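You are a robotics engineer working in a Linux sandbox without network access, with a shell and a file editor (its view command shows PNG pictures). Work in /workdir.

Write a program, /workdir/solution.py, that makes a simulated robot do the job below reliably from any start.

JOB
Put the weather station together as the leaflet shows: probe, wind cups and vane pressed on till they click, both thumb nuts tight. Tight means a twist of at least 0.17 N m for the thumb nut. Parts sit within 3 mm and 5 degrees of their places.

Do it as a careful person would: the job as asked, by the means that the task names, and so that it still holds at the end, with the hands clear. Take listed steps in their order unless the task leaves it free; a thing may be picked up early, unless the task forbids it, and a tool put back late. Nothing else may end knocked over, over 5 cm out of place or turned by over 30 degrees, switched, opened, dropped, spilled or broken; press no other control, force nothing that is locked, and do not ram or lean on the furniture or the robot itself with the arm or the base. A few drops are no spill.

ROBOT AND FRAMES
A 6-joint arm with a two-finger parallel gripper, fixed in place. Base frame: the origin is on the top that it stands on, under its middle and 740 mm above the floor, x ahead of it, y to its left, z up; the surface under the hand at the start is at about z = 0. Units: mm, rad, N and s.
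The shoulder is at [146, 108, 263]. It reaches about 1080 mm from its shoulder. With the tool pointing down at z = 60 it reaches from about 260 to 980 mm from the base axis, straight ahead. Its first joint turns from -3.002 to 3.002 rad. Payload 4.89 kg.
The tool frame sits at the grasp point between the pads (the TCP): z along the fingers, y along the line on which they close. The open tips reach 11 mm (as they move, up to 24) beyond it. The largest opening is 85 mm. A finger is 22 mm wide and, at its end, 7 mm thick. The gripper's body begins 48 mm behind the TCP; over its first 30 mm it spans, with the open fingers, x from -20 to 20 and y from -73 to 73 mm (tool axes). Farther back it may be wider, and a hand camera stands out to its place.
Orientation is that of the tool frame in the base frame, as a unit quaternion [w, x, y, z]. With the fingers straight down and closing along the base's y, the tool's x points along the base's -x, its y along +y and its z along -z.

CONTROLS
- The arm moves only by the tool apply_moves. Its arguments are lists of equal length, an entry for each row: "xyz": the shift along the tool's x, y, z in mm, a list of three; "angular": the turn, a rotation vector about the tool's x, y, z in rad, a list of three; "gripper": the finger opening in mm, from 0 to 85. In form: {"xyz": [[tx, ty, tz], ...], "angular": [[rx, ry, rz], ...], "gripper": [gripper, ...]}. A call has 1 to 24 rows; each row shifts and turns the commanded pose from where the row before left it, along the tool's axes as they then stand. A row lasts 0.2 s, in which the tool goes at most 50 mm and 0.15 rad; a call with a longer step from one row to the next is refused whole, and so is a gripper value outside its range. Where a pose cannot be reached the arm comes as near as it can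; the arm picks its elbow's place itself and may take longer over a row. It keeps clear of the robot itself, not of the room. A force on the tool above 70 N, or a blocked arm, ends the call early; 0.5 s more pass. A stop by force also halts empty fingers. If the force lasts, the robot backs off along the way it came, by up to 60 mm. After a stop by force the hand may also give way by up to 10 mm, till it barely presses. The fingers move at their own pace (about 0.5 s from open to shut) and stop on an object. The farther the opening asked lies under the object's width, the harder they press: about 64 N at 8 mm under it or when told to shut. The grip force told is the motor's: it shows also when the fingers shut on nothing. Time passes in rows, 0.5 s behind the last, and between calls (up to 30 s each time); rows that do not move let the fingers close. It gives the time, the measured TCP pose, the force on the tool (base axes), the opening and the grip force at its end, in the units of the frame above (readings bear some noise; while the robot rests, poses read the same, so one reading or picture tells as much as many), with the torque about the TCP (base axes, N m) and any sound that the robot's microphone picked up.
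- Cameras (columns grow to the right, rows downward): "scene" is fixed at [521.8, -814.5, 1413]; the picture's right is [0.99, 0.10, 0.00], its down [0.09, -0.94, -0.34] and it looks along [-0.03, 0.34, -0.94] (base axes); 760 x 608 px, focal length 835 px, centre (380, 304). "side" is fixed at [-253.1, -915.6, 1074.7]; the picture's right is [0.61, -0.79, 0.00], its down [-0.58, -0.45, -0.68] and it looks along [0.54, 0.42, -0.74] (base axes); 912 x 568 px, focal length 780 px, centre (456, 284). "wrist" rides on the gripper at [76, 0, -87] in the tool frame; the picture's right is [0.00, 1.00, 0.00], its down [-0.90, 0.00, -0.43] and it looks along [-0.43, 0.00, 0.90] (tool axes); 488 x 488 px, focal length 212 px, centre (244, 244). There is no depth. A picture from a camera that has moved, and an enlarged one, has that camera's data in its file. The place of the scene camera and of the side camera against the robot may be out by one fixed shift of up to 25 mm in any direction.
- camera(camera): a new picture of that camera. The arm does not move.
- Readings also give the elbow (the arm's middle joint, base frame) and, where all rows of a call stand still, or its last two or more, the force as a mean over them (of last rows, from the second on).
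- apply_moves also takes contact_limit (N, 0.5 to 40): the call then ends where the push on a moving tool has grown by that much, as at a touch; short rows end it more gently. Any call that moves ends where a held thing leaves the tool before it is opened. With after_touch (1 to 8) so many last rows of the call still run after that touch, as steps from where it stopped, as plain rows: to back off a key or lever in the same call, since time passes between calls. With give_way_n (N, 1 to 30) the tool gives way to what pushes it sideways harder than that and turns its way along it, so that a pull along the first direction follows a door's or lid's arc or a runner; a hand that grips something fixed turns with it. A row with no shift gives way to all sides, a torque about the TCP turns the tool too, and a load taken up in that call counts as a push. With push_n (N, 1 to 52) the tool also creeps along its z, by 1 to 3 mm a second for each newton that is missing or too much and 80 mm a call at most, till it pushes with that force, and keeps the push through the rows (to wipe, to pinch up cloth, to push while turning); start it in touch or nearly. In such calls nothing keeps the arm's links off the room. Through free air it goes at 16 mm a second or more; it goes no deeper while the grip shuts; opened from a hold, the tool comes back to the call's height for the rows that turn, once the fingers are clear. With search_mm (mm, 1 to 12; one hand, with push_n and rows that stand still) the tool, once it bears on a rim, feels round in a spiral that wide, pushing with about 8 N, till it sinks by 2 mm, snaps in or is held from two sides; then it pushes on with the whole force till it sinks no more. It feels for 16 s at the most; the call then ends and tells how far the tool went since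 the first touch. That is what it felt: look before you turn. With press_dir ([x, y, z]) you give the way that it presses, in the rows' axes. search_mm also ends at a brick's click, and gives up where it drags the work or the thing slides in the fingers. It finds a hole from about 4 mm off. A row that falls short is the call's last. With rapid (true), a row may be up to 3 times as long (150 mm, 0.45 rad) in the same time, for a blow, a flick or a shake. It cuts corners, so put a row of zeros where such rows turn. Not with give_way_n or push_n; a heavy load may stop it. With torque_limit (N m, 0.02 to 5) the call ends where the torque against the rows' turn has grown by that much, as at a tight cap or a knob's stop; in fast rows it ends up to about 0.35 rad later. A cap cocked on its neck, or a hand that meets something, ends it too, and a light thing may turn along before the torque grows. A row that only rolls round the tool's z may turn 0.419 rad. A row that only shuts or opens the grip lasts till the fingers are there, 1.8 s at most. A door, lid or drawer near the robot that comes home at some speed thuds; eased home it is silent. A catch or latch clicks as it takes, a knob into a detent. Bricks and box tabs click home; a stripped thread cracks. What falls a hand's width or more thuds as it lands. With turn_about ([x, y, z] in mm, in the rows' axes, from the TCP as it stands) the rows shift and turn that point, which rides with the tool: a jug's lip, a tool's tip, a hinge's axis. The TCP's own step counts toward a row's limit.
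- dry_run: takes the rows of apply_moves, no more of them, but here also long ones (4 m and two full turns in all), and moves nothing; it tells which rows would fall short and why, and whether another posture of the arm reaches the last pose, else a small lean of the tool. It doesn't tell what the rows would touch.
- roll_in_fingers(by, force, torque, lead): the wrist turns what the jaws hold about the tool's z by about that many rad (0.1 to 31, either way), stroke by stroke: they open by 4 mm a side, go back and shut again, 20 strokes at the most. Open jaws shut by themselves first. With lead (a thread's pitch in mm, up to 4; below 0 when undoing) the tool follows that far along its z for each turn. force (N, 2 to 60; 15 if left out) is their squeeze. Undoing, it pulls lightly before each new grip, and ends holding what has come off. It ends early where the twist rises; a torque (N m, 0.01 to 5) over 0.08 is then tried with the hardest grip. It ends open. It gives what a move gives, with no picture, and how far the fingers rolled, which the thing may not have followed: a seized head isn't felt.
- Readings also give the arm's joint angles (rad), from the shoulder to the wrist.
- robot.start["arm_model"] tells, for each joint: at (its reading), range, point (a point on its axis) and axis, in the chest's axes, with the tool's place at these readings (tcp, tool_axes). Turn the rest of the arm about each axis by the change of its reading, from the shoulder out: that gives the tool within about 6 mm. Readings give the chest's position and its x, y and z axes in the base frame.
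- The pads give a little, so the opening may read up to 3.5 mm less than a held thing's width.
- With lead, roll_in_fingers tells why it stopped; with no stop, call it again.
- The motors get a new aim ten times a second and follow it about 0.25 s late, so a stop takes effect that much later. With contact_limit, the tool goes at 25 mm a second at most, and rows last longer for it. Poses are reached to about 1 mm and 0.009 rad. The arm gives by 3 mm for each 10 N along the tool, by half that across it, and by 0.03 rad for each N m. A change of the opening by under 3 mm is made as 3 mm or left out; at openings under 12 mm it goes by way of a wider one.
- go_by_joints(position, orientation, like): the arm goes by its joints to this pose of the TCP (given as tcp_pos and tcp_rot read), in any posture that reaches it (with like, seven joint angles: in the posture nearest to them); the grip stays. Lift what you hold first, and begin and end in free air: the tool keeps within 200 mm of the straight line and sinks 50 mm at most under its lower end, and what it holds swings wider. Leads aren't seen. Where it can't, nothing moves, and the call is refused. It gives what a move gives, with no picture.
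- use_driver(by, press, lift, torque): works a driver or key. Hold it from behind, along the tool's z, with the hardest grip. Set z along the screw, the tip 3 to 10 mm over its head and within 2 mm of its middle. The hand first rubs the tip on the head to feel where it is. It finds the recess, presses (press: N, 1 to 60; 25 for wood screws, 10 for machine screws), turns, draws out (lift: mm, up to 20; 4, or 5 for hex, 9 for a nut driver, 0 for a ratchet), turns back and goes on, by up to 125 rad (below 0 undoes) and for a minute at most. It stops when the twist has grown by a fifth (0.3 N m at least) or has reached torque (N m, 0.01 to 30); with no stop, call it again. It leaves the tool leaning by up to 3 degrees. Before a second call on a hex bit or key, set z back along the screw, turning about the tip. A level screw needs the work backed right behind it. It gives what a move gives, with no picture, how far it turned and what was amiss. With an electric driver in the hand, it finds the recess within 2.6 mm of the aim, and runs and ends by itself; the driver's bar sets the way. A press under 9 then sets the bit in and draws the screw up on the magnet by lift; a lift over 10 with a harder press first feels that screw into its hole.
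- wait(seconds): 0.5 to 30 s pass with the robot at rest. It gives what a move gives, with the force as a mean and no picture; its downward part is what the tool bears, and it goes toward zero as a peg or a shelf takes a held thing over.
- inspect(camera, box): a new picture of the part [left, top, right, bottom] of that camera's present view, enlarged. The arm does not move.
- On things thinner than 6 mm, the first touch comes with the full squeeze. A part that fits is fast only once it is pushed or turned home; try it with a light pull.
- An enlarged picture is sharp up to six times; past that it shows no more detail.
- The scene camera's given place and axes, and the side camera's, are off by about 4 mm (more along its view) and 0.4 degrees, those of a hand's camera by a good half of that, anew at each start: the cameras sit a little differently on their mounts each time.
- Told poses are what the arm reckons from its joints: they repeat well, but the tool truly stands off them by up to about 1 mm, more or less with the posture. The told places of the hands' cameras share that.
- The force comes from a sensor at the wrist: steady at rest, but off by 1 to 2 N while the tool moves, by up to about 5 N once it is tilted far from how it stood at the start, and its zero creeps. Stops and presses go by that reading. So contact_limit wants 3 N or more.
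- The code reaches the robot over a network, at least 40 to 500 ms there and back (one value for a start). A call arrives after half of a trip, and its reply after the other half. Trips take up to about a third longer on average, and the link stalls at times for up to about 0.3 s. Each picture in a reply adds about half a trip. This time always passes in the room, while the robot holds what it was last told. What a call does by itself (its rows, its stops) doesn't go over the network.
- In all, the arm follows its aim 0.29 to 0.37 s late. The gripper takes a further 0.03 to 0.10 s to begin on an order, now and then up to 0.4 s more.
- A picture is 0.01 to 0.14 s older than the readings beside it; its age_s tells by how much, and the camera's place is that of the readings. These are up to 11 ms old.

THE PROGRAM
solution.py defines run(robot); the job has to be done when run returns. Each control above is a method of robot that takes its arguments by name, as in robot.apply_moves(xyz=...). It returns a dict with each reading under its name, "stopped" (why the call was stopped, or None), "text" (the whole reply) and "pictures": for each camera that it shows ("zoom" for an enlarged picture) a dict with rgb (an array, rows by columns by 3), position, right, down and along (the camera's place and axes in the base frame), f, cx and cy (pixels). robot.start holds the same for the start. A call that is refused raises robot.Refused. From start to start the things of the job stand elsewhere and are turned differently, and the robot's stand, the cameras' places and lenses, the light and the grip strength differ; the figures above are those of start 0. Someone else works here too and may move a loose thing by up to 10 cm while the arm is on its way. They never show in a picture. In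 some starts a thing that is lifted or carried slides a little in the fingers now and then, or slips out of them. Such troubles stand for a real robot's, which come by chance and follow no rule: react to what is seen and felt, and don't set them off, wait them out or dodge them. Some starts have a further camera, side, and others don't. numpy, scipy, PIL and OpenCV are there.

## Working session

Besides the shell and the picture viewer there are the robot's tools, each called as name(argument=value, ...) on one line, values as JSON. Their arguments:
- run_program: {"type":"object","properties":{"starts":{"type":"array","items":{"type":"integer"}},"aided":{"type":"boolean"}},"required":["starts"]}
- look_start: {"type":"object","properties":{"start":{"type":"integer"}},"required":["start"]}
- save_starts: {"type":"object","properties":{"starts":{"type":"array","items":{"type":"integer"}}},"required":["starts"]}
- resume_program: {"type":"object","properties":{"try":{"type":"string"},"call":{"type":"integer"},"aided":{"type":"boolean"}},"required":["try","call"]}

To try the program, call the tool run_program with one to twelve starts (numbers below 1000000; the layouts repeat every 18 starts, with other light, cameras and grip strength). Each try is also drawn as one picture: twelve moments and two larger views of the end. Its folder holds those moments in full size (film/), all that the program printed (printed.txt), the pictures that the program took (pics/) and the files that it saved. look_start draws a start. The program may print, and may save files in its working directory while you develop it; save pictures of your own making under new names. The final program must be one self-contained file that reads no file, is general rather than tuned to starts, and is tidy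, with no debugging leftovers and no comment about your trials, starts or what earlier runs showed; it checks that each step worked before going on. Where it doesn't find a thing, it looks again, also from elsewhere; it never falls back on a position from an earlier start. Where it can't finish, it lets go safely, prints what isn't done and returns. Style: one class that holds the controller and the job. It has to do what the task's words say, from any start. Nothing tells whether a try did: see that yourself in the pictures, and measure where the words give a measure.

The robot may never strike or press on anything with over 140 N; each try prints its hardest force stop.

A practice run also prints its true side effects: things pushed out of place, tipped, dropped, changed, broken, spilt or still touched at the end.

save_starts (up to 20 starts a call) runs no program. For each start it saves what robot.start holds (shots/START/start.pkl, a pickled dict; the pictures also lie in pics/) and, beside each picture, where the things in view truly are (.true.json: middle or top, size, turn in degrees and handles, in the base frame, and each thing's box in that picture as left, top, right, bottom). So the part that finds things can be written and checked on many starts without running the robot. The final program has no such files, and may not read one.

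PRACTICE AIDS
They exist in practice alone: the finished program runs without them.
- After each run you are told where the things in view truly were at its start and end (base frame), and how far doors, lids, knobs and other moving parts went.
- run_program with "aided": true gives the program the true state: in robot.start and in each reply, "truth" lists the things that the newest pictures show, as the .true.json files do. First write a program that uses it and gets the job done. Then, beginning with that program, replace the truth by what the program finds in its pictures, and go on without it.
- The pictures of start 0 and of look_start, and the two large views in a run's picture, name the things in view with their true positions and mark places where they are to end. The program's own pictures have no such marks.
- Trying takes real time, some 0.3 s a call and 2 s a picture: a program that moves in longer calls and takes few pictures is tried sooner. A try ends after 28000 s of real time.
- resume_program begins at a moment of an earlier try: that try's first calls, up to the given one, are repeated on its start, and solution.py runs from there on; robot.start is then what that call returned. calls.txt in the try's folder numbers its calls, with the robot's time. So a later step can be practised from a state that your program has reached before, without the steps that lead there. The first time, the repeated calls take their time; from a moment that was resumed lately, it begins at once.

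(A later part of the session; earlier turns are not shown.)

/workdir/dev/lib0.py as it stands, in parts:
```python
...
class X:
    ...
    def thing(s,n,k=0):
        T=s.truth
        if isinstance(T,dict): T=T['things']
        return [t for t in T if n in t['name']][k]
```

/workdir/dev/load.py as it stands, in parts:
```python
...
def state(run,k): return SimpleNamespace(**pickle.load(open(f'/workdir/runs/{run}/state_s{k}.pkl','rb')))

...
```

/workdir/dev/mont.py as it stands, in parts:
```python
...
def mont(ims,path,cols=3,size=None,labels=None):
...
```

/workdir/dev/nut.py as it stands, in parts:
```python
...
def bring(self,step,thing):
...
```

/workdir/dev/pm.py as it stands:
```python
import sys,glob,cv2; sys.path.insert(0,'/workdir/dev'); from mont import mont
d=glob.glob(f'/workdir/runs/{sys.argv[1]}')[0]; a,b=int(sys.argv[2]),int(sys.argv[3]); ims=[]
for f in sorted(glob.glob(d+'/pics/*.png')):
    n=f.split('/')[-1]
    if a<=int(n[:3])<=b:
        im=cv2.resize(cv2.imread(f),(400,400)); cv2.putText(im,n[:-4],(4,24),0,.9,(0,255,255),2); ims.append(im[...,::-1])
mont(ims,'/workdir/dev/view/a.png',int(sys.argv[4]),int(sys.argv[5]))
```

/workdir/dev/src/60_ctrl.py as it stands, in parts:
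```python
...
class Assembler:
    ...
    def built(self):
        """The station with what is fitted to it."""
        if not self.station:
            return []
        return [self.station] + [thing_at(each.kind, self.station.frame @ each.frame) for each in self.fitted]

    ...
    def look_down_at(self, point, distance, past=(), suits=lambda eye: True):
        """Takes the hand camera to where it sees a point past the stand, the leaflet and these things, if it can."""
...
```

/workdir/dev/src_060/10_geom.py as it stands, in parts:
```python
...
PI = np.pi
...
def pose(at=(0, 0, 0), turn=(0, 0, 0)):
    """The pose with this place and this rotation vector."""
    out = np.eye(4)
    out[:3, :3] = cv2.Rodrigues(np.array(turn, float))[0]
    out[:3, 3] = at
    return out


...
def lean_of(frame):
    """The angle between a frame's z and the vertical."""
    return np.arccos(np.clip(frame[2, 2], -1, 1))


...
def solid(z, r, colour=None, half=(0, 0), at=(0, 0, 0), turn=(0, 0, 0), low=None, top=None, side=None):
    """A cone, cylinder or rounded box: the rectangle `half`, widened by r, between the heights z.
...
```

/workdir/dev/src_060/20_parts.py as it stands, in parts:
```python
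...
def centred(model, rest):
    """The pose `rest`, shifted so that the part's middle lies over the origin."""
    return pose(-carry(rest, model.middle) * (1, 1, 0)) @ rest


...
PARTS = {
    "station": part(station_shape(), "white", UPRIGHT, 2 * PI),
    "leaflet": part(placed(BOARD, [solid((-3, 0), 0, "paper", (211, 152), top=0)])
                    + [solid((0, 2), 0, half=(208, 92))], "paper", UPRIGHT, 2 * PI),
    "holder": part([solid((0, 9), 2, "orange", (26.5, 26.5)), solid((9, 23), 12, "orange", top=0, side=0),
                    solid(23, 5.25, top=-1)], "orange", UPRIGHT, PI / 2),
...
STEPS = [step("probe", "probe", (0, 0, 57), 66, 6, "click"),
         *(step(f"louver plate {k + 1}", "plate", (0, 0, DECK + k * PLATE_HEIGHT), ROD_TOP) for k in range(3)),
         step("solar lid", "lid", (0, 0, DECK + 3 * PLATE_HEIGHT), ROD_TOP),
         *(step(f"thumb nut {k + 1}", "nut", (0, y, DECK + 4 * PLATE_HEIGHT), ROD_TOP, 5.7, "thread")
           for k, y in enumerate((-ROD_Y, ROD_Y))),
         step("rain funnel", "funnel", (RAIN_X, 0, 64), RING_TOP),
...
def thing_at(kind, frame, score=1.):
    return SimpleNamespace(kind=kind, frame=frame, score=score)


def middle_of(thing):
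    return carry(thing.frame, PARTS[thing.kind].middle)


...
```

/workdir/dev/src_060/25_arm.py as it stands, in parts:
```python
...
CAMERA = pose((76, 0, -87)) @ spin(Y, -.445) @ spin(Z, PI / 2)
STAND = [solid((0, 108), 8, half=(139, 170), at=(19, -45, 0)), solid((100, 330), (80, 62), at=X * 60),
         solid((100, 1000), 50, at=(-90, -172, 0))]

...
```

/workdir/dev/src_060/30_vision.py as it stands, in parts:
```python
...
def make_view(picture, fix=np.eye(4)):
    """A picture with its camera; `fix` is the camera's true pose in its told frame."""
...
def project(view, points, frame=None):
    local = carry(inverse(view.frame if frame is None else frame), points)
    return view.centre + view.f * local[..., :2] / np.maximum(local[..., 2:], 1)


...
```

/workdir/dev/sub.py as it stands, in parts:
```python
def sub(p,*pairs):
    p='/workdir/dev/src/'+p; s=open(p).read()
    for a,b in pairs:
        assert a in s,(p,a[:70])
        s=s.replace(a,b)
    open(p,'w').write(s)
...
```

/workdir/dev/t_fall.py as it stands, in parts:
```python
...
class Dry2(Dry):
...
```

```bash
cd /workdir; python3 dev/sm.py 62 | grep -v "^\(probe\|louver\|solar\|wind\|cups\|vane\)" | cut -c1-1500 | head -80; grep TRUTH runs/062*/log.txt
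```

```text
== 062_start278
 fin.85 SURVEY fin.86 .57 CALIBRATE cal.65 reg.69 fin.82 station [544.6 134.7 0.7] 41.55  t86
1#67: .95 .98 h.93 L0 | .64 h.83 h.77 H [-0. -0.1 -0.2] .91 seen [0.3 -0. 56. ] -0.2 t46
2#100: .92 .98 h.88 L0 | .77 h.72 h.39 H [0. -0.1 -0.6] .98 seen [-0.5 -0.6 72. ] 0.2 t47
3#129: SURVEY .95 .98 [the fingers did not close on the plate') tcp [ 242. -301. 67.] F [-0.1] RECOVER .57 .82 1 h.98 L18 PUT_DOWN .82 .99 h.95 L0 | .70 h.71 h.41 H [-0.3 0.2 -0.3] .90 seen [0.1 -1. 88. ] -179.7 t117
lid#204: .85 .96 h.90 L0 | .68 h.77 h.77 H [0.5 0. -0.7] .90 seen [0.5 0. 104. ] 0.4 t47
1#235: .59
   *DROP to 90.0 .89 h.86 L32 RECOVER .56 f56 among 0.6 lean 90.0 f58 among 0.61 lean 90.0 .98 h.94 L39 | .50 h.94 h.92 H [-0.7 0. 5. ] .53 seen [-0.2 -32. 125.7] 0.0 fast False TIGHTEN top -1.0 .60 seen [-0.1 -32.2 120. ] 0.0 t432
2#314: f67 among 0.63 lean 0.0 f69 among 0.62 lean 0.0 .82 h.95 L0 | .82 h.94 h.49 H [0.2 -0.6 5.3] .74 seen [-0.1 31.9 125.7] 0.0 fast False TIGHTEN top -0.79 .58 seen [-0.1 32.1 120. ] 0.0 t433
funnel#384: .94
   *DROP to 90.0 .62 h.93 L32 RECOVER .52 f82 among 0.87 lean 90.0 f84 among 0.87 lean 90.0 .86 h.87 L39 | .45 h.76 h.19 H [0.1 -0.4 -0.3] .95 seen [85.2 -0.3 64. ] -29.8 t145
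== 062_start279
 fin.24 .99 leaflet [276.9 296.2] 55.9 .77 leaflet [318.8 360.5] 56.0 SURVEY .72 CALIBRATE cal.78 reg.72 station [479.1 48.6 -0.2] 44.01  t107
1#110: .97 .97 h.93 L0 | .88 h.83 h.73 H [0.4 0.2 -0.1] 1 seen [-0.3 0. 56. ] -179.6 t43
2#139: 1 .95 h.87 L0 | .75 h.78 h.38 H [0. 0.4 0. ] .93 seen [0.4 0.3 72. ] -0.2 t50
3#171: .97 .00 [the plate is no longer where it was') tcp [ 234. -105. 63.] F [-1.4 0.] RECOVER .79 .66 MAKE_WAY UNCOVER DRAG RECOVER .71 SURVEY f43 among 0.28 lean 173.1 f45 among 0.14 lean 0.0 f47 among 0.26 lean 165.7 f49 among 0.09 lean 180.0 f51 among 0.12 lean 180.0 f53 among 0.07 lean 180.0 f55 among 0.14 lean 180.0 f57 among 0.14 lean 180.0 [no loose plate is to be seen') tcp [756. 547. 190.] F [0.3 0.1 0.4]] RECOVER .72 SURVEY f60 among 0.16 lean 180.0 f62 among 0.16 lean 180.0 f64 among 0.36 lean 165.7 f66 among 0.36 lean 171.9 f68 among 0.06 lean 0.0 f70 among 0.05 lean 0.0 f72 among 0.27 lean 165.7 f74 among 0.18 lean 180.0 [no loose plate is to be seen') tcp [751. 528. 187.] F [0.1 0.1 0.3]] RECOVER .71 SURVEY f77 among 0.14 lean 180.0 f79 among 0.15 lean 180.0 f81 among 0.38 lean 172.1 f83 among 0.38 lean 172.0 f85 among 0.04 lean 0.0 f87 among 0.04 lean 0.0 f89 among 0.18 lean 180.0 f91 among 0.18 lean 180.0 [no loose plate is to be seen') tcp [754. 541. 189.] F [ 1.2 0.5 -0.5]] RECOVER .73 SURVEY f94 among 0.26 lean 180.0 f96 among 0.14 lean 180.0 f98 among 0.36 lean 171.9 f100 among 0.37 lean 172.0 f102 among 0.06 lean 0.0 f104 among 0.04 lean 180.0 f106 among 0.17 lean 180.0 f108 among 0.17 lean 180.0 [no loose plate is to be seen') tcp [734. 535. 182.] F [ 0.8 0.4 -0.3]] .80 leaflet [316. 359.7] 55.6 .77 leaflet [274.9 297.2] 55.7 TRUTH 
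== 062_start280
 fin.80 SURVEY fin.84 .66 CALIBRATE cal.72 reg.58 fin.81 station [566.7 130.4 -0.3] 45.03  t92
1#83: .99 .93 h.94 L0 | .76 h.77 h.52 H [-0.4 -0.4 0.2] .91 seen [-0.4 -0.1 56. ] -0.1 t48
2#109: .97 .85 h.98 L0 | .83 h.72 h.25 H [0.1 -0.4 0.7] 1 seen [-0.1 -0.2 72. ] 179.9 t53
3#139: .98 .95 h.89 L0 | .81 h.72 h.45 H [-1. 0.4 0.3] .99 seen [-0.6 -0.1 88. ] -0.2 t53
lid#169: .93 .88 h.94 L0 | .81 h.79 h.73 .83 h.79 h.79 H [0.1 -0.7 0. ] .95 seen [0.4 -0.7 104. ] -0.2 t85
1#215: .78
   *DROP to 90.0 .95 h.92 L32 RECOVER .66 f56 among 0.85 lean 90.0 f58 among 0.85 lean 90.0 .99 h.96 L39 | .68 h.91 h.79 H [-1.4 -0.7 5.5] .90 seen [-0.2 -32.5 125.7] 0.0 fast False TIGHTEN top -0.56 .71 seen [-0.6 -32.6 120. ] -0.0 t494
2#313: f67 among 0.59 lean 0.0 f69 among 0.59 lean 0.0 .96 h1 L0 | THUD [it has slipped out of the fingers') tcp [570. 280. 184.] F [-0.2 -0.6 ] RECOVER .66 f74 among 0.78 lean 0.0 f76 among 0.78 lean 0.0 .98 h1 L0 | .78 h.99 h.33 H [0.1 -0.3 5.5] .91 seen [-0.1 32.1 125.7] -120.0 fast False TIGHTEN top -0.57 .72 seen [-0.4 33. 120. ] -0.0 t491
funnel#394: .98
   *DROP to 90.0 .95 h.91 L32 RECOVER .62 f89 among 0.88 lean 90.0 f91 among 0.88 lean 90.0 .96 h.71 L46 | .72 h.76 h.40 .73 h.67 h.16 h.91 h.55 h.90 h.70 H [-0.4 -0.5 -0.1] .99 seen [85.5 0.4 64. ] 150.0 t210
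== 062_start281
 fin.79 SURVEY fin.48 .60 CALIBRATE cal.71 reg.76 fin.92 station [456.1 32.4 0.9] 51.43  t93
1#62: .96 .99 h.91 L0 | .71 h.82 h.57 H [-0.2 0.3 -0.2] .94 seen [-0. 0.5 56. ] -0.3 t35
2#88: 1 .97 h.97 L6 | .75 h.65 h.05 H [-0.1 -0.4 0.6] .98 seen [0.1 -0.5 72. ] -0.2 t50
3#118: 1 .97 h.86 L12 | .75 h.62 h.07 H [-0.1 -0.3 0.4] .96 seen [-0.2 -0.1 88. ] -0.1 t35
lid#142: .91 .96 h.94 L6 | .78 h.80 h.14 H [-0.5 0.5 -0.5] .94 seen [0.7 0. 104. ] 179.7 t51
1#173: .73
   *DROP to 90.0 .00 [the nut is no longer where it was') tcp [690. 131. 67.] F [ 0.6 0.4 -0] RECOVER .69 .69 .77 h.99 L0 | [it has slipped out of the fingers') tcp [460. 140. 119.] F [ 0.7 0.2 -] RECOVER .66 f53 among 0.72 lean 0.0 f55 among 0.72 lean 0.0 .80 h.96 L0 | .87 h.94 h.71 .91 h.97 h.45 H [0.8 0.3 4.7] .84 seen [0.3 -32.2 125.7] -60.0 fast False TIGHTEN top -1.16 .69 seen [0.2 -32.2 120. ] -0.0 t504
2#292: f67 among 0.83 lean 0.0 f69 among 0.82 lean 0.0 .77 h.86 L12 | .78 h.85 h.82 H [-0.1 0. 6.2] .79 seen [-0.3 32.4 125.7] -90.0 fast False TIGHTEN top -1.05 .63 seen [-0.1 33. 120. ] -0.0 t403
funnel#349: .94 .99 h.95 L0 | .70 h.87 h.30 H [0.1 0.3 -0.3] .98 seen [85.3 0.2 64. ] -120.0 t39
== 062_start282
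 fin.74 SURVEY fin.74 .70 CALIBRATE cal.76 reg.67 fin.74 station [536.8 100.4 0.2] 46.19  t101
1#117: .96 .93 h.99 L0 | THUD [it has slipped out of the fingers') tcp [581. 33. 198.] F [0.4 0.9 0.6] RECOVER .80 f35 among 0.28 lean 165.7 f37 among 0.05 lean 0.0 f39 among 0.21 lean 180.0 f41 among 0.21 lean 180.0 f43 among 0.03 lean 0.0 f45 among 0.02 lean 0.0 f47 among 0.06 lean 0.0 f49 among 0.06 lean 180.0 f51 among 0.1 lean 180.0 f53 among 0.06 lean 0.0 f55 among 0.83 lean 0.0 f57 among 0.83 lean 0.0 .98 h.94 L0 | .92 h.83 h.18 H [0.3 -0.3 -0.3] 1 seen [0.5 -0.1 56. ] -0.0 t167
2#191: f65 among 0.97 lean 0.0 f67 among 0.97 lean 0.0 1 h.98 L0 | .74 h.81 h.17 H [0.6 0.2 -0.4] .97 seen [-0.5 0.1 72. ] -179.9 t58
3#221: f75 among 0.96 lean 0.0 f77 among 0.97 lean 0.0 .96 h1 L32 | [it has slipped out of the fingers') tcp [250. 7. 129.] F [-0.4 1.8 -0.] RECOVER .63 f82 among 0.97 lean 0.0 f84 among 0.97 lean 0.0 .96 h1 L32 | .80 h.84 h.11 H [-0.3 0.6 -0.6] 1 seen [0.2 -0.2 88. ] -179.9 t106
lid#284: .98 .94 h.91 L1 | .82 h.85 h.13 H [0.1 -0.2 0.1] 1 seen [0.3 -0.3 104. ] 0.0 t44
1#310: .69 .91 h.86 L0 | .89 h.80 h.36 H [0.2 0.2 5.6] .79 seen [0.2 -31.8 125.7] -120.0 fast False TIGHTEN top -0.59 .95 seen [-0.1 -31.9 120. ] 0.0 t490
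2#376: .87
   *DROP to 90.0 .96 h.94 L32 THUD RECOVER .60 f111 among 0.81 lean 180.0 f113 among 0.81 lean 180.0
   *DROP to 180.0 .91 h.83 L12 RECOVER .66 f118 among 0.73 lean 180.0 f120 among 0.73 lean 180.0 .84 h.78 L0 PUT_DOWN f124 among 0.8 lean 180.0 f126 among 0.82 lean 180.0 .89 h.91 L0 PUT_DOWN f130 among 0.81 lean 180.0 f132 among 0.8 lean 180.0 .87 h.89 L0 PUT_DOWN f136 among 0.78 lean 180.0 f138 among 0.77 lean 180.0 .84 h.93 L0 PUT_DOWN f142 among 0.81 lean 180.0 f144 among 0.8 lean 180.0 .87 h.97 L0 PUT_DOWN f148 among 0.77 lean 180.0 f150 among 0.78 lean 180.0 .81 h.95 L0 PUT_DOWN f154 among 0.82 lean 180.0 f156 among 0.82 lean 180.0 .85 h.91 L0 PUT_DOWN f160 among 0.78 lean 180.0 f162 among 0.78 lean 180.0 .84 h.84 L0 PUT_DOWN f166 among 0.82 lean 180.0 f168 among 0.81 lean 180.0 .88 h.94 L0 PUT_DOWN f172 among 0.8 lean 180.0 f174 among 0.79 lean 180.0 .79 h.81 L0 PUT_DOWN f178 among 0.83 lean 180.0 f180 among 0.83 lean 180.0 .85 h.96 L0 PUT_DOWN f184 among 0.77 lean 180.0 f186 among 0.78 lean 180.0 .86 h.84 L0 PUT_DOWN f190 among 0.76 lean 180.0 f192 among 0.76 lean 180.0 .83 [it has slipped out of the fingers') tcp [643. 386. 73.] F [1.4 1.6 0.2] RECOVER .77 f196 among 0.82 lean 180.0 f198 among 0.82 lean 180.0 .87 h.93 L0 PUT_DOWN [it has slipped out of the fingers') tcp [644. 386. 66.] F [1.8 1.1 0.3] RECOVER .76 f203 among 0.81 lean 180.0 f205 among 0.8 lean 180.0 .86 h.90 L1 PUT_DOWN f209 among 0.86 lean 180.0 f211 among 0.85 lean 180.0 .87 h.95 L0 PUT_DOWN f215 among 0.77 lean 180.0 f217 among 0.77 lean 180.0 .86 h.87 L0 PUT_DOWN f221 among 0.82 lean 180.0 f223 am
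== 062_start290
 fin.92 SURVEY fin.92 .68 CALIBRATE cal.78 reg.73 fin.89 station [631.3 151.2 0.1] -136.2  t96
1#58: 1 .98 h.88 L0 | .79 h.86 h.45 H [0. -0.3 0. ] 1 seen [-0.2 -0.1 56. ] -179.8 t49
2#87: .99 .99 h.93 L0 | .71 h.85 h.59 H [0.4 -0.1 -0. ] .99 seen [-0.5 0.4 72. ] -179.8 t55
3#116: .93 1 h.94 L32 PUT_DOWN 1 .95 h.94 L0 | .66 h.76 h.22 H [-0.4 -0.7 -0.4] .99 seen [-0.1 0.2 88. ] -180.0 t89
lid#163: 1 1 h1 L12 | .70 h.88 h.16 H [0.1 -0.6 0.2] .99 seen [0.2 0.9 104. ] 180.0 t62
1#194: .85 .96 h.95 L0 | .74 h.97 h.98 H [0.1 -0.1 5.1] .92 seen [0. -32.4 125.7] 120.0 fast False TIGHTEN top 0.05 .90 seen [0.8 -33.7 120. ] 0.0 t461
2#260: .85
   *DROP to 90.0 .97 h.94 L32 RECOVER .70 f61 among 0.89 lean 90.0 f63 among 0.9 lean 90.0 .99 h.98 L39 | .96 h.94 h.19 .92 h.90 h.90 H [0. 0.5 6.4] .71 seen [-0.2 31.3 125.7] 180.0 fast False TIGHTEN top 0.05 .77 seen [-0.3 31.9 120. ] 0.0 t472
funnel#355: .95
   *DROP to 90.0 .97 h.98 L32 RECOVER .70 f79 among 0.73 lean 90.0 f81 among 0.73 lean 90.0 .80 h.88 L33 | .74 h.87 h.56 .68 h.85 h.38 h.89 h.60 h.89 h.88 H [0.1 0.7 -0.2] .97 seen [86.1 0.5 64. ] -30.0 t192
runs/062_start278/log.txt:TRUTH []
runs/062_start279/log.txt:TRUTH [('probe', 1), ('vane', 97)]
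runs/062_start280/log.txt:TRUTH []
runs/062_start281/log.txt:TRUTH []
runs/062_start282/log.txt:TRUTH []
runs/062_start290/log.txt:TRUTH []
```

```bash
cd /workdir; grep -n -A32 ">fit louver plate 3" runs/062_start279/log.txt | cut -c1-220; ls runs/062_start279/pics/*.png | xargs -n1 basename | sed -n 45,75p | tr '\n' ' '
```

```text
100:>fit louver plate 3 #171
101->find plate #171
102-  fit37 measure 0.97 [-0.37  0.07  0.  ] [ 0.     0.    -0.019] 
103-  at [195. -57.   8.] r 147.0
104->pick plate  #175
105-  fit38 measure 0.00 [0. 0. 0.] [0. 0. 0.] 
106-!pick RuntimeError('the plate is no longer where it was') tcp [ 234. -105.   63.] F [-1.4  0.9 -0.1]
107->recover louver plate 3 #178
108-  fit39 measure 0.79 [0.08 0.27 0.  ] [ 0.     0.    -0.001] 
109->find plate #184
110-  fit40 measure 0.66 [-0.76  1.28 -0.  ] [-0.     0.     0.062] 
111-  at [ 132. -115.    8.] r 136.0
112->make_way louver plate 3 plate #188
113->uncover plate #188
114->drag plate #188
115->recover louver plate 3 #189
116-  fit41 measure 0.71 [-0.25  0.81 -0.  ] [0.    0.    0.002] 
117->find plate #195
118->survey #195
119-  fit43 among 0.00 [0. 0. 0.] [] 
120-  among 0.28 lean 173.1
121-  fit45 among 0.02 [0. 0. 0.] [] 
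122-  among 0.14 lean 0.0
123-  fit47 among 0.00 [0. 0. 0.] [] 
124-  among 0.26 lean 165.7
125-  fit49 among 0.00 [0. 0. 0.] [] 
126-  among 0.09 lean 180.0
127-  fit51 among 0.09 [0. 0. 0.] [] 
128-  among 0.12 lean 180.0
129-  fit53 among 0.09 [0. 0. 0.] [] 
130-  among 0.07 lean 180.0
131-  fit55 among 0.02 [0. 0. 0.] [] 
132-  among 0.14 lean 180.0
155_zoom.png 168_zoom.png 171_wrist.png 172_zoom.png 176_zoom.png 185_zoom.png 189_zoom.png 191_zoom.png 203_zoom.png 206_wrist.png 207_zoom.png 210_zoom.png 217_wrist.png 220_wrist.png 221_zoom.png 229_wrist.png 230_scene.png 232_scene.png 235_wrist.png 239_wrist.png 241_wrist.png 242_zoom.png 244_zoom.png 246_wrist.png 247_zoom.png 250_zoom.png 252_wrist.png 253_zoom.png 255_zoom.png 257_wrist.png 258_zoom.png 
```

View /workdir/runs/062_start279/film.png

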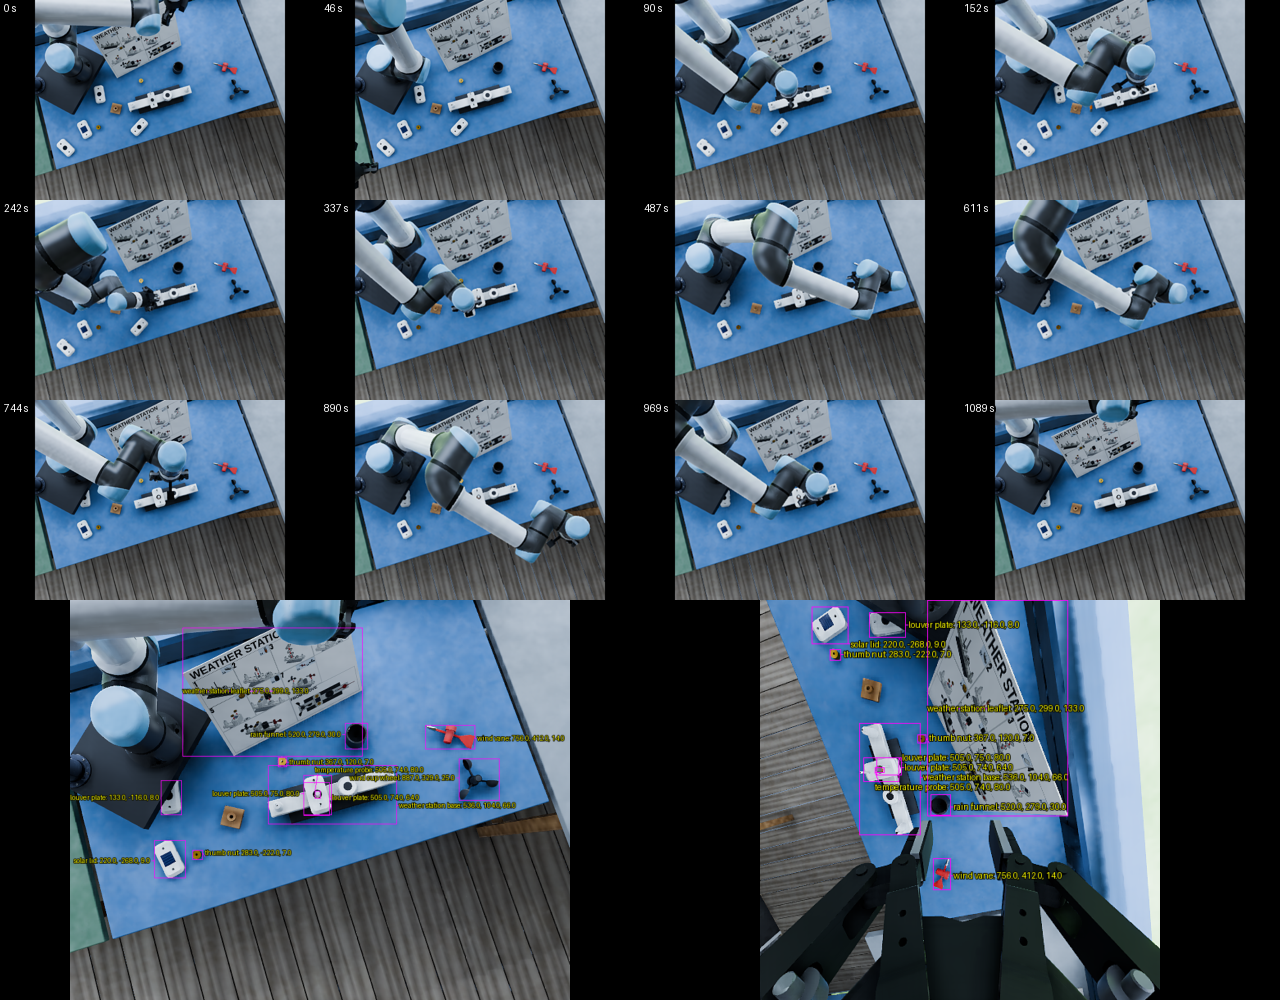

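```bash
cd /workdir; python3 dev/pm.py 062_start279 206 239 4 400
```

```text
(no output)
```

View /workdir/dev/view/a.png

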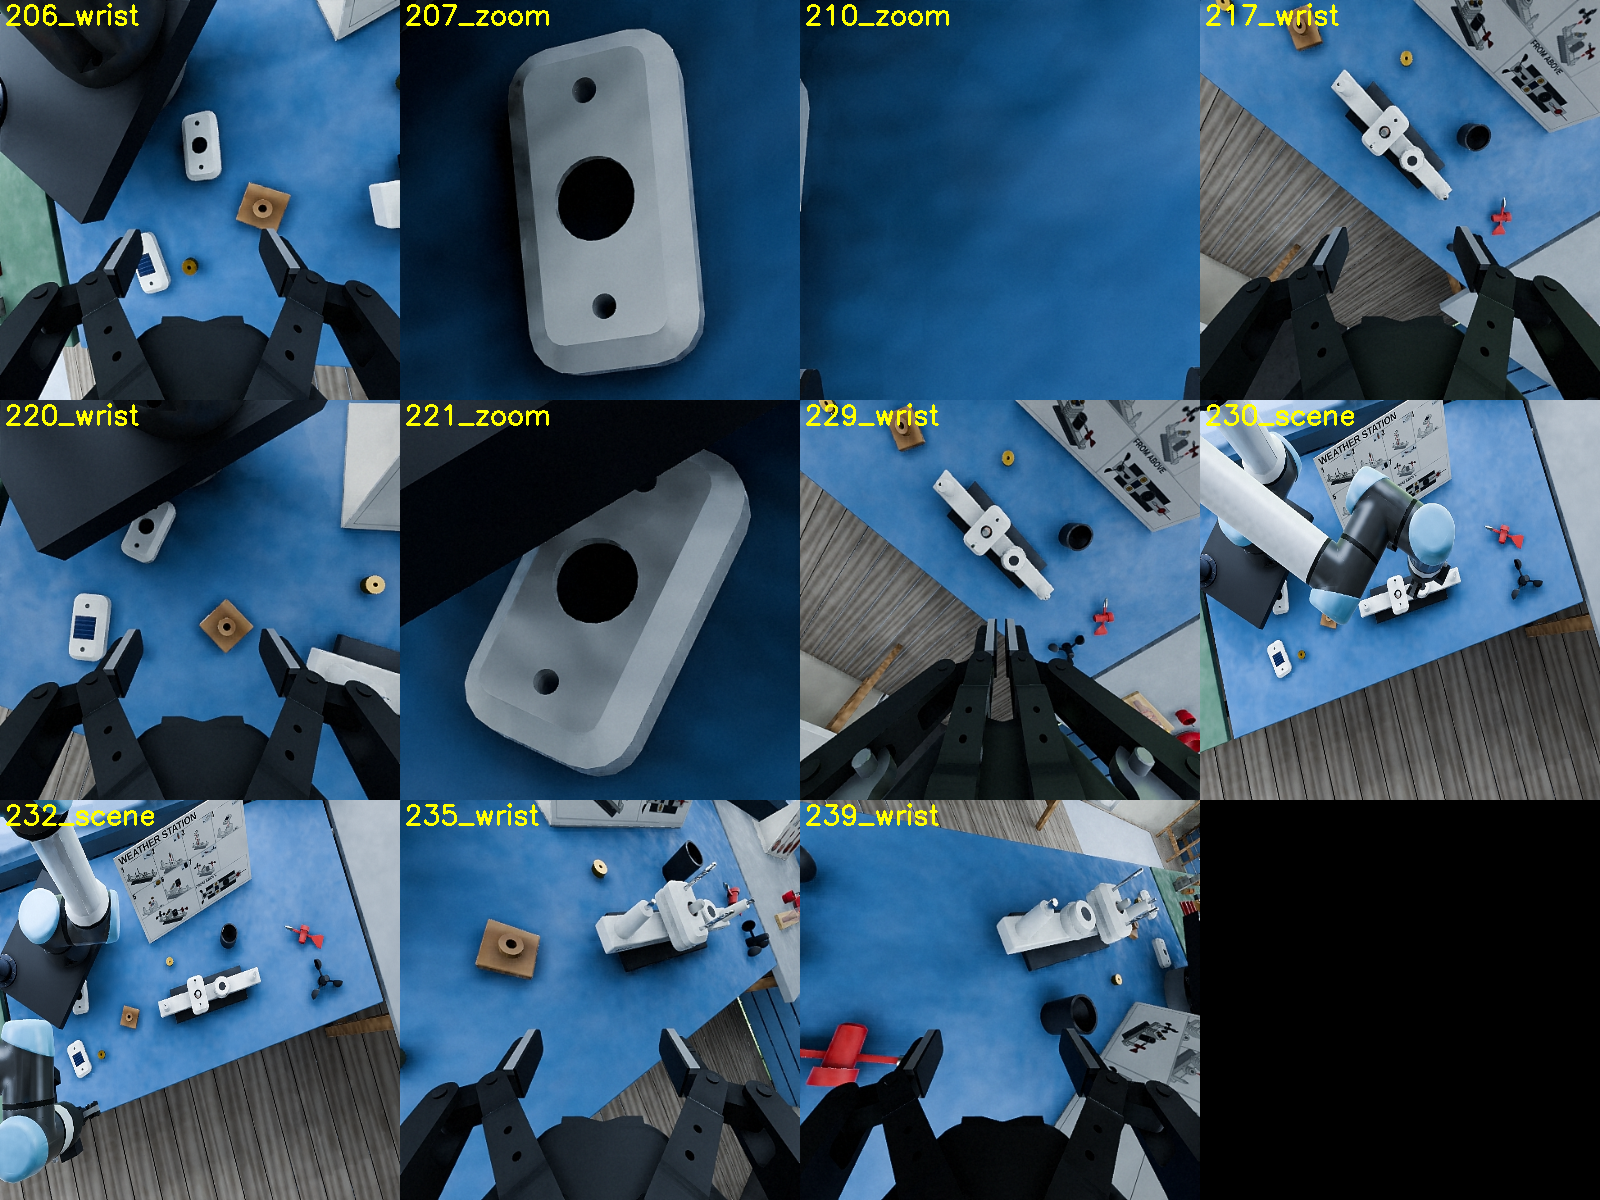

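```bash
cd /workdir; cat > dev/t_stand.py <<'E'
exec(open('/workdir/dev/load.py').read())
ims=[]
def P(f):
    p=json.load(open(f+'.json')); p['rgb']=cv2.imread(f+'.png')[...,::-1].copy(); return p
fs=['runs/062_start279/pics/206_wrist','runs/062_start279/pics/220_wrist']+[f[:-4] for k in (0,1,2,3,5,6,7,9,10,12) for f in glob.glob(f'shots/{k}/pics/*side.png')][:4]
for f in fs:
    v=make_view(P(f)); k=3; im=cv2.resize((255*(v.rgb/255.)**.45).astype(np.uint8),None,fx=k,fy=k,interpolation=cv2.INTER_CUBIC)
    for z,c in ((108,(255,255,0)),(70,(0,255,0)),(0,(255,0,0))):
        pts=np.array([(166,y,z) for y in np.arange(-223,134,20)]+[(x,-223,z) for x in np.arange(-128,166,20)]+[(x,133,z) for x in np.arange(-128,166,20)])
        for q in project(v,pts): cv2.circle(im,tuple((q*k+1).astype(int)),2,c,-1)
    c=(project(v,np.array([100,-45,50.]))*k).astype(int); r=480
    im=cv2.copyMakeBorder(im,r,r,r,r,0); c=np.clip(c,r*(f[0]=='r'),np.array(im.shape[1::-1])-2*r); ims.append(im[c[1]:c[1]+2*r,c[0]:c[0]+2*r])
mont(ims,'/workdir/dev/view/a.png',3,600)
E
python3 dev/t_stand.py
```

```text
(no output)
```

View /workdir/dev/view/a.png

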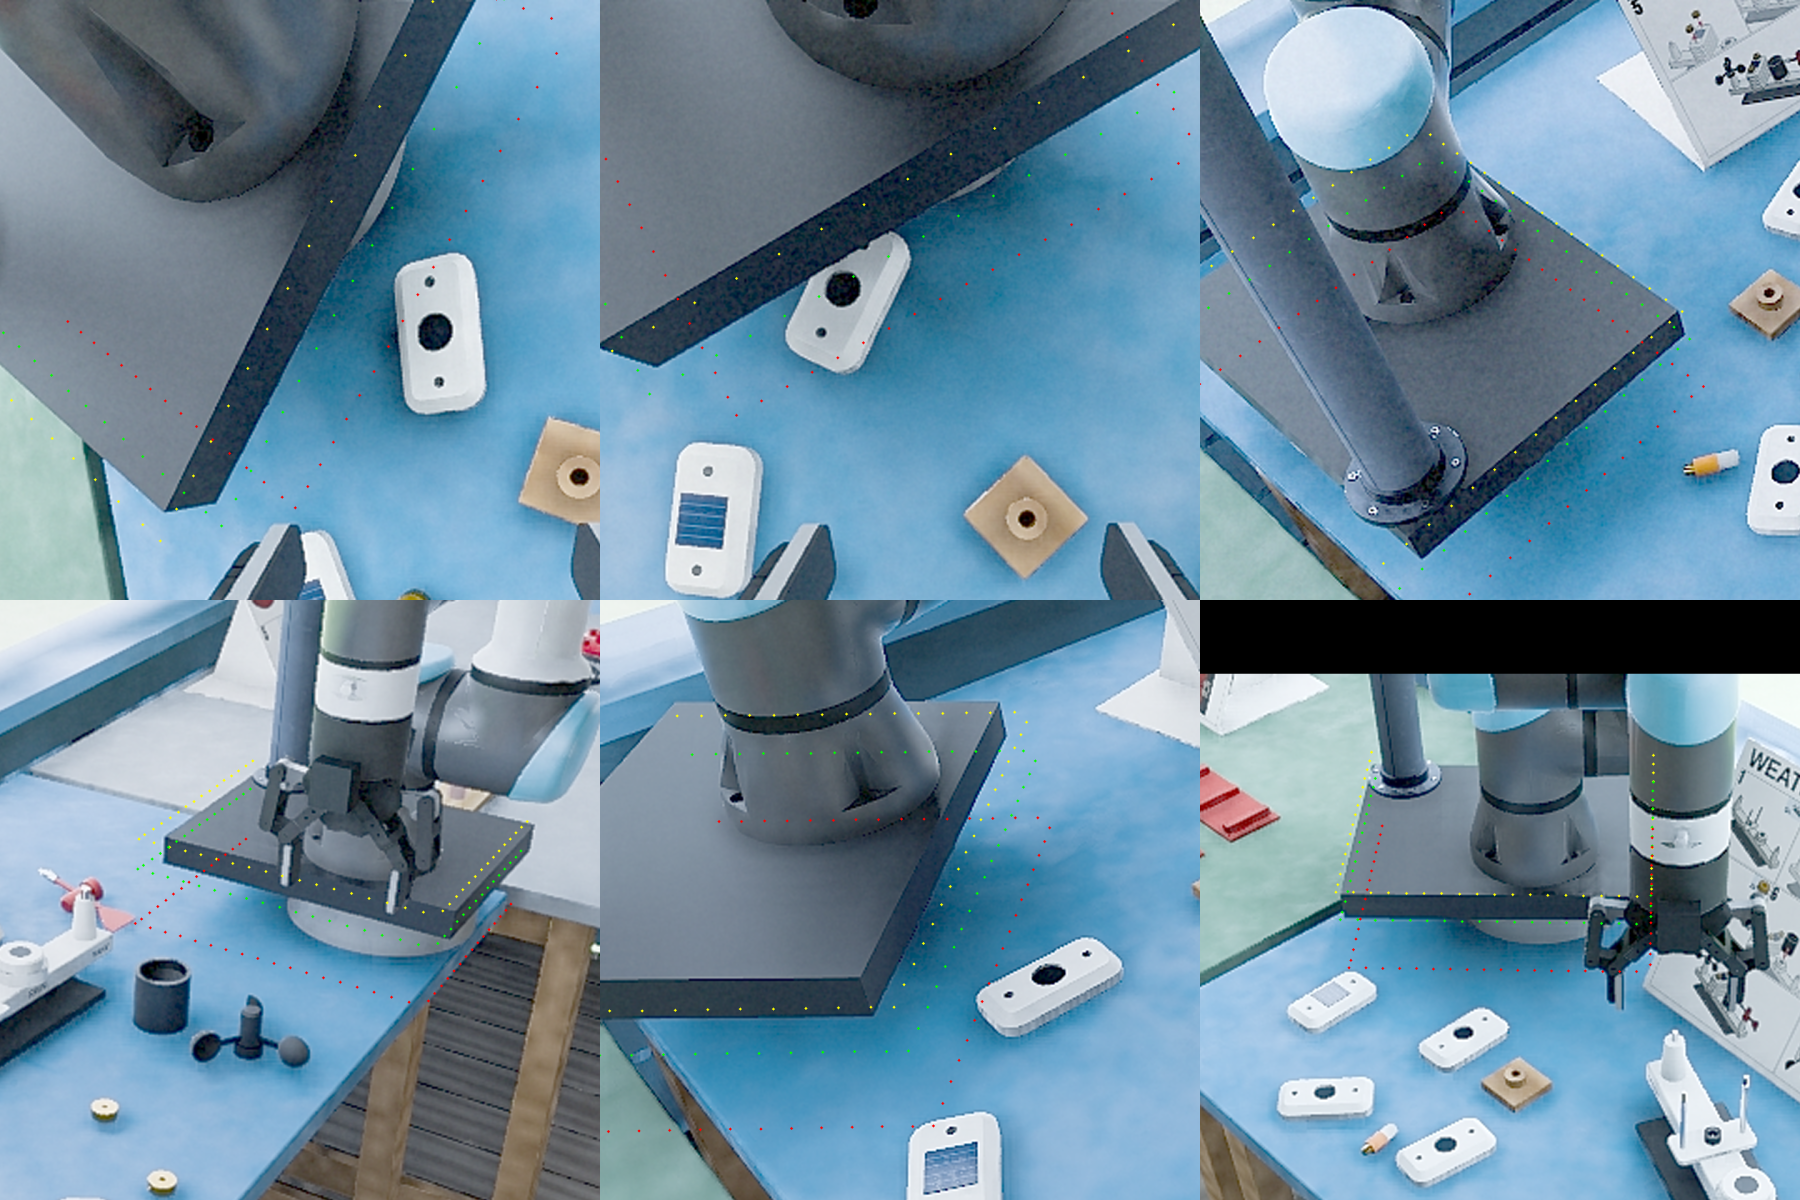

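```bash
cd /workdir; cat > dev/t_stand.py <<'E'
exec(open('/workdir/dev/load.py').read())
ims=[]
def P(f):
    p=json.load(open(f+'.json')); p['rgb']=cv2.imread(f+'.png')[...,::-1].copy(); return p
fs=['runs/062_start279/pics/206_wrist','runs/062_start279/pics/220_wrist']+[f[:-4] for k in range(1,30) for f in glob.glob(f'shots/{k}/pics/*side.png')][:10]
for f in fs:
    v=make_view(P(f)); k=3; im=cv2.resize((255*(v.rgb/255.)**.45).astype(np.uint8),None,fx=k,fy=k,interpolation=cv2.INTER_CUBIC)
    a=np.arange(0,6.3,.12)
    for (x,y,R),c in (((0,0,120),(255,0,0)),):
        for q in project(v,np.c_[x+R*np.cos(a),y+R*np.sin(a),0*a]): cv2.circle(im,tuple((q*k+1).astype(int)),3,c,-1)
    for q in project(v,[(156,y,z) for y in np.arange(-213,124,20) for z in (70,100)]): cv2.circle(im,tuple((q*k+1).astype(int)),3,(255,255,0),-1)
    c=(project(v,np.array([80,-15,30.]))*k).astype(int); r=330
    im=cv2.copyMakeBorder(im,r,r,r,r,0); c=np.clip(c,0,np.array(im.shape[1::-1])-2*r); ims.append(im[c[1]:c[1]+2*r,c[0]:c[0]+2*r])
mont(ims,'/workdir/dev/view/a.png',4,400)
E
python3 dev/t_stand.py
```

```text
(no output)
```

View /workdir/dev/view/a.png

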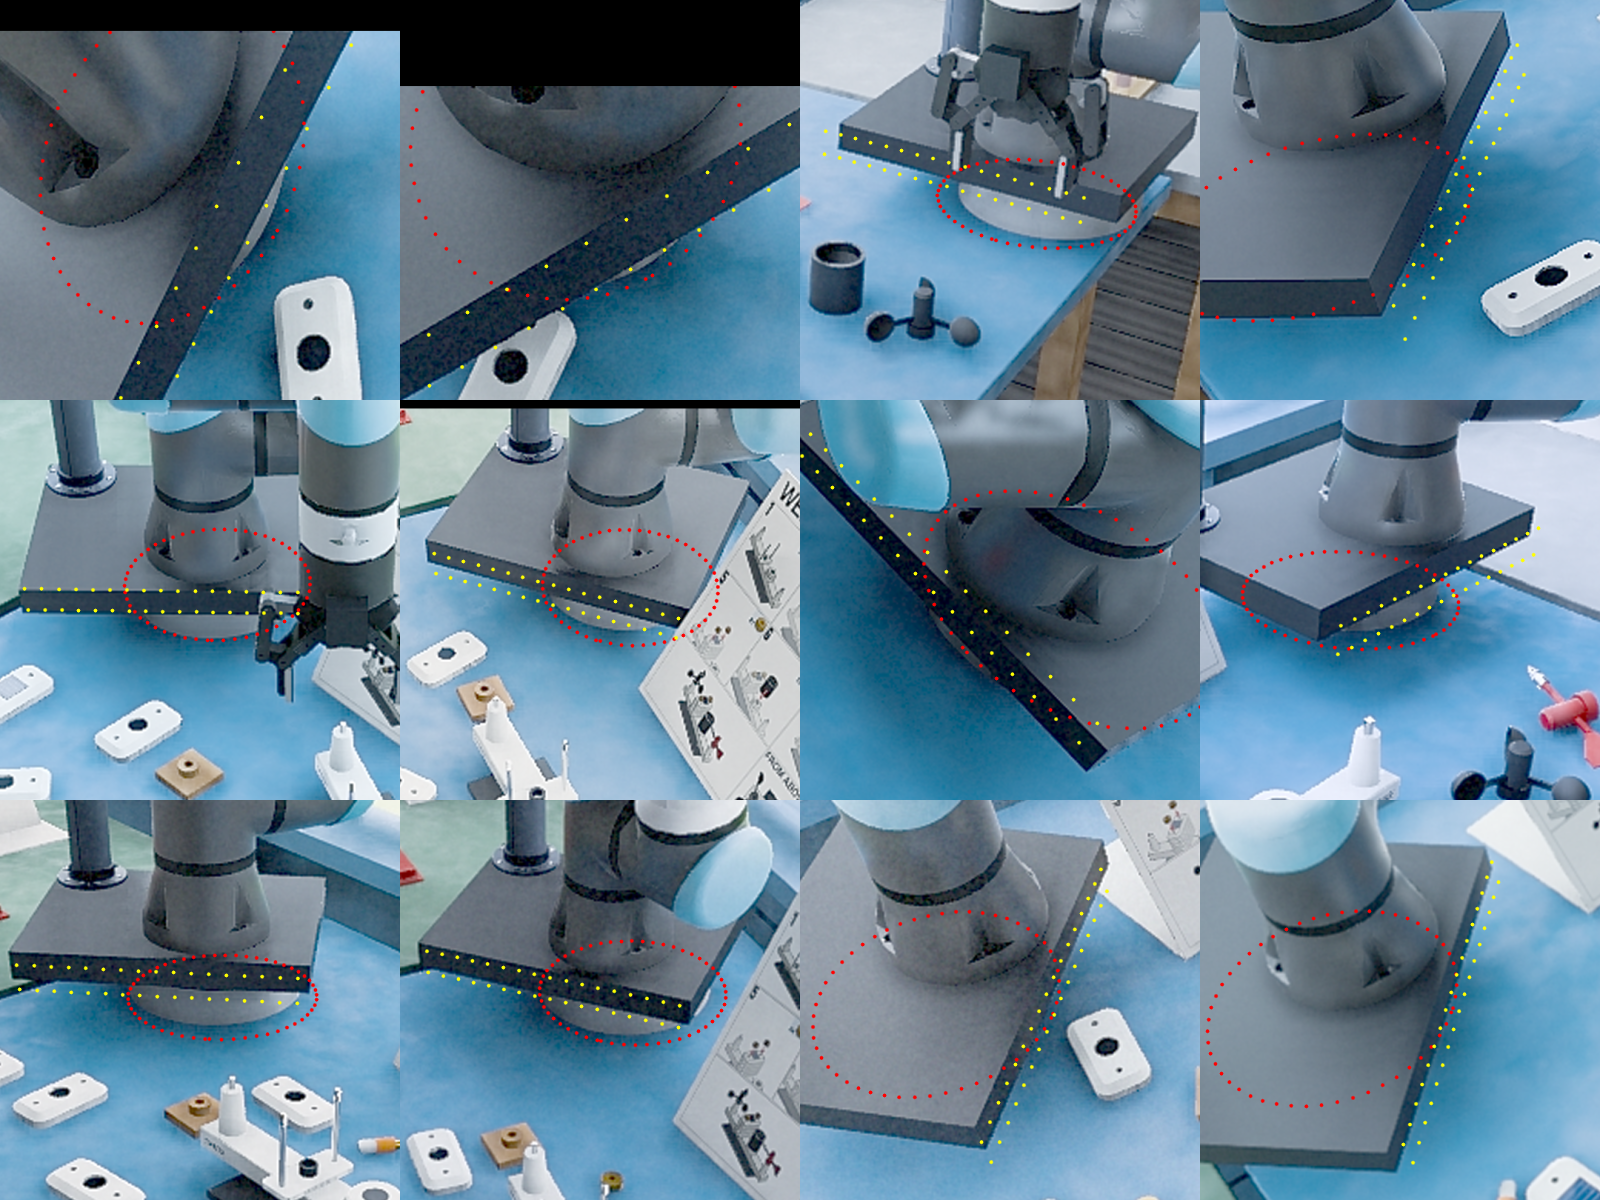

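```bash
cd /workdir; cat > /tmp/ed2.py <<'E'
exec(open('/workdir/dev/sub.py').read())
sub('25_arm.py',
('''STAND = [solid((0, 108), 8, half=(139, 170), at=(19, -45, 0)), solid((100, 330), (80, 62), at=X * 60),
         solid((100, 1000), 50, at=(-90, -172, 0))]''','''STAND = [solid((0, 70), 118), solid((64, 108), 8, half=(139, 170), at=(19, -45, 0)),
         solid((100, 330), (80, 62), at=X * 60), solid((100, 1000), 50, at=(-90, -172, 0))]'''))
E
python3 /tmp/ed2.py; cat > dev/t_st.py <<'E'
# dry, from a saved state: python3 t_st.py RUN K KIND x y yaw rest
exec(open('/workdir/dev/t_fall.py').read().split("rng=np")[0])
def load(run,k):
    A=Dry2.__new__(Dry2); vars(A).update(vars(state(run,k))); A.out=[]; A.troubles=(RuntimeError,ValueError); return A
def go(run,k,p,yaw,rest,fallen=True,rounds=7):
    A=load(run,k); st=STEPS[k]; m=PARTS[st.kind]; A.mishaps=[]; A.station_first=False
    A.things=[t for t in A.things if t.kind!=st.kind]
    t=thing_at(st.kind,pose(p,Z*np.radians(yaw))@centred(m,(m.rests+m.falls)[rest])); A.things.append(t); A.fallen=st.kind if fallen else None
    print('==',run,k,p,yaw,flush=True)
    pick=A.pick
    def pk(thing,pl):
        print('   pick slants %.0f %.0f'%(np.degrees(PI-lean_of(thing.frame@pl.grasp)),np.degrees(PI-lean_of(pl.target@pl.grasp))),'lean %.0f'%np.degrees(lean_of(pl.target)),pl.target[:3,3].round(),end=' '); pick(thing,pl)
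    A.pick=pk
    def son(*a): raise StopIteration
    A.set_on=son
    for r in range(rounds):
        t0=time.time(); t=[x for x in A.things if x.kind==st.kind][-1]
        if not A.look_down_at(np.append(middle_of(t)[:2],8),270,A.built()): print('   NOLOOK')
        try: A.bring(st,t)
        except StopIteration: print('SEAT',f'{time.time()-t0:.0f}s'); return
        except RuntimeError as e: print('   ERR',e); A.held=None; A.things.append(t)
        t=[x for x in A.things if x.kind==st.kind][-1]
        print('  ->',A.out[-1:],middle_of(t).round(),f'{time.time()-t0:.0f}s',flush=True)
if __name__=='__main__' and len(sys.argv)>1: exec(sys.argv[1])
E
grep -A3 ">find nut" runs/062_start282/log.txt | grep -c . ; grep "  at " runs/062_start282/log.txt | tail -24 | awk '{printf "%s%s,%s ", $2,$3,$4}'; echo
(timeout 500 python3 dev/t_st.py "[go('062_start279',3,p,y,0,False) for p,y in (((133,-116,0),35),((140,-150,0),100),((160,-40,0),0),((100,-190,0),60))]" > /tmp/a.txt 2>&1 & timeout 500 python3 dev/t_st.py "go('062_start282',6,(643,386,0),0,2,rounds=3)" > /tmp/b.txt 2>&1; wait); cat /tmp/a.txt /tmp/b.txt
```

```text
154
[645.386.,7.] [644.385.,7.] [644.386.,7.] [644.387.,7.] [644.386.,7.] [644.385.,7.] [644.387.,7.] [644.385.,7.] [644.387.,7.] [644.387.,7.] [644.386.,7.] [643.386.,7.] [645.385.,7.] [644.386.,7.] [644.386.,7.] [644.386.,7.] [644.386.,7.] [643.385.,7.] [644.386.,7.] [643.386.,7.] [644.386.,7.] [644.386.,7.] [644.387.,7.] [644.385.,7.] 
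== 062_start279 3 (133, -116, 0) 35
   ERR the fingers cannot get at the plate
  -> [] [ 133. -116.    8.] 1s
   ERR the fingers cannot get at the plate
  -> [] [ 133. -116.    8.] 1s
   ERR the fingers cannot get at the plate
  -> [] [ 133. -116.    8.] 1s
   ERR the fingers cannot get at the plate
  -> [] [ 133. -116.    8.] 1s
   ERR the fingers cannot get at the plate
  -> [] [ 133. -116.    8.] 1s
   ERR the fingers cannot get at the plate
  -> [] [ 133. -116.    8.] 1s
   ERR the fingers cannot get at the plate
  -> [] [ 133. -116.    8.] 1s
== 062_start279 3 (140, -150, 0) 100
   ERR the fingers cannot get at the plate
  -> [] [ 140. -150.    8.] 1s
   ERR the fingers cannot get at the plate
  -> [] [ 140. -150.    8.] 1s
   ERR the fingers cannot get at the plate
  -> [] [ 140. -150.    8.] 1s
   ERR the fingers cannot get at the plate
  -> [] [ 140. -150.    8.] 1s
   ERR the fingers cannot get at the plate
  -> [] [ 140. -150.    8.] 1s
   ERR the fingers cannot get at the plate
  -> [] [ 140. -150.    8.] 1s
   ERR the fingers cannot get at the plate
  -> [] [ 140. -150.    8.] 1s
== 062_start279 3 (160, -40, 0) 0
   ERR the fingers cannot get at the plate
  -> [] [160. -40.   8.] 1s
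   ERR the fingers cannot get at the plate
  -> [] [160. -40.   8.] 0s
   ERR the fingers cannot get at the plate
  -> [] [160. -40.   8.] 0s
   ERR the fingers cannot get at the plate
  -> [] [160. -40.   8.] 0s
   ERR the fingers cannot get at the plate
  -> [] [160. -40.   8.] 0s
   ERR the fingers cannot get at the plate
  -> [] [160. -40.   8.] 0s
   ERR the fingers cannot get at the plate
  -> [] [160. -40.   8.] 0s
== 062_start279 3 (100, -190, 0) 60
   ERR the fingers cannot get at the plate
  -> [] [ 100. -190.    8.] 1s
   ERR the fingers cannot get at the plate
  -> [] [ 100. -190.    8.] 1s
   ERR the fingers cannot get at the plate
  -> [] [ 100. -190.    8.] 1s
   ERR the fingers cannot get at the plate
  -> [] [ 100. -190.    8.] 1s
   ERR the fingers cannot get at the plate
  -> [] [ 100. -190.    8.] 1s
   ERR the fingers cannot get at the plate
  -> [] [ 100. -190.    8.] 1s
   ERR the fingers cannot get at the plate
  -> [] [ 100. -190.    8.] 1s
== 062_start282 6 (643, 386, 0) 0
   pick slants 0 0 lean 180 [477. 269.  14.]   -> ['park180'] [644. 385.   7.] 94s
   pick slants 48 42 lean 90 [472. 264.  13.]   -> ['park90'] [644. 385.  12.] 1s
   pick slants 32 58 lean 0 [514. 122. 120.] SEAT 1s
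```

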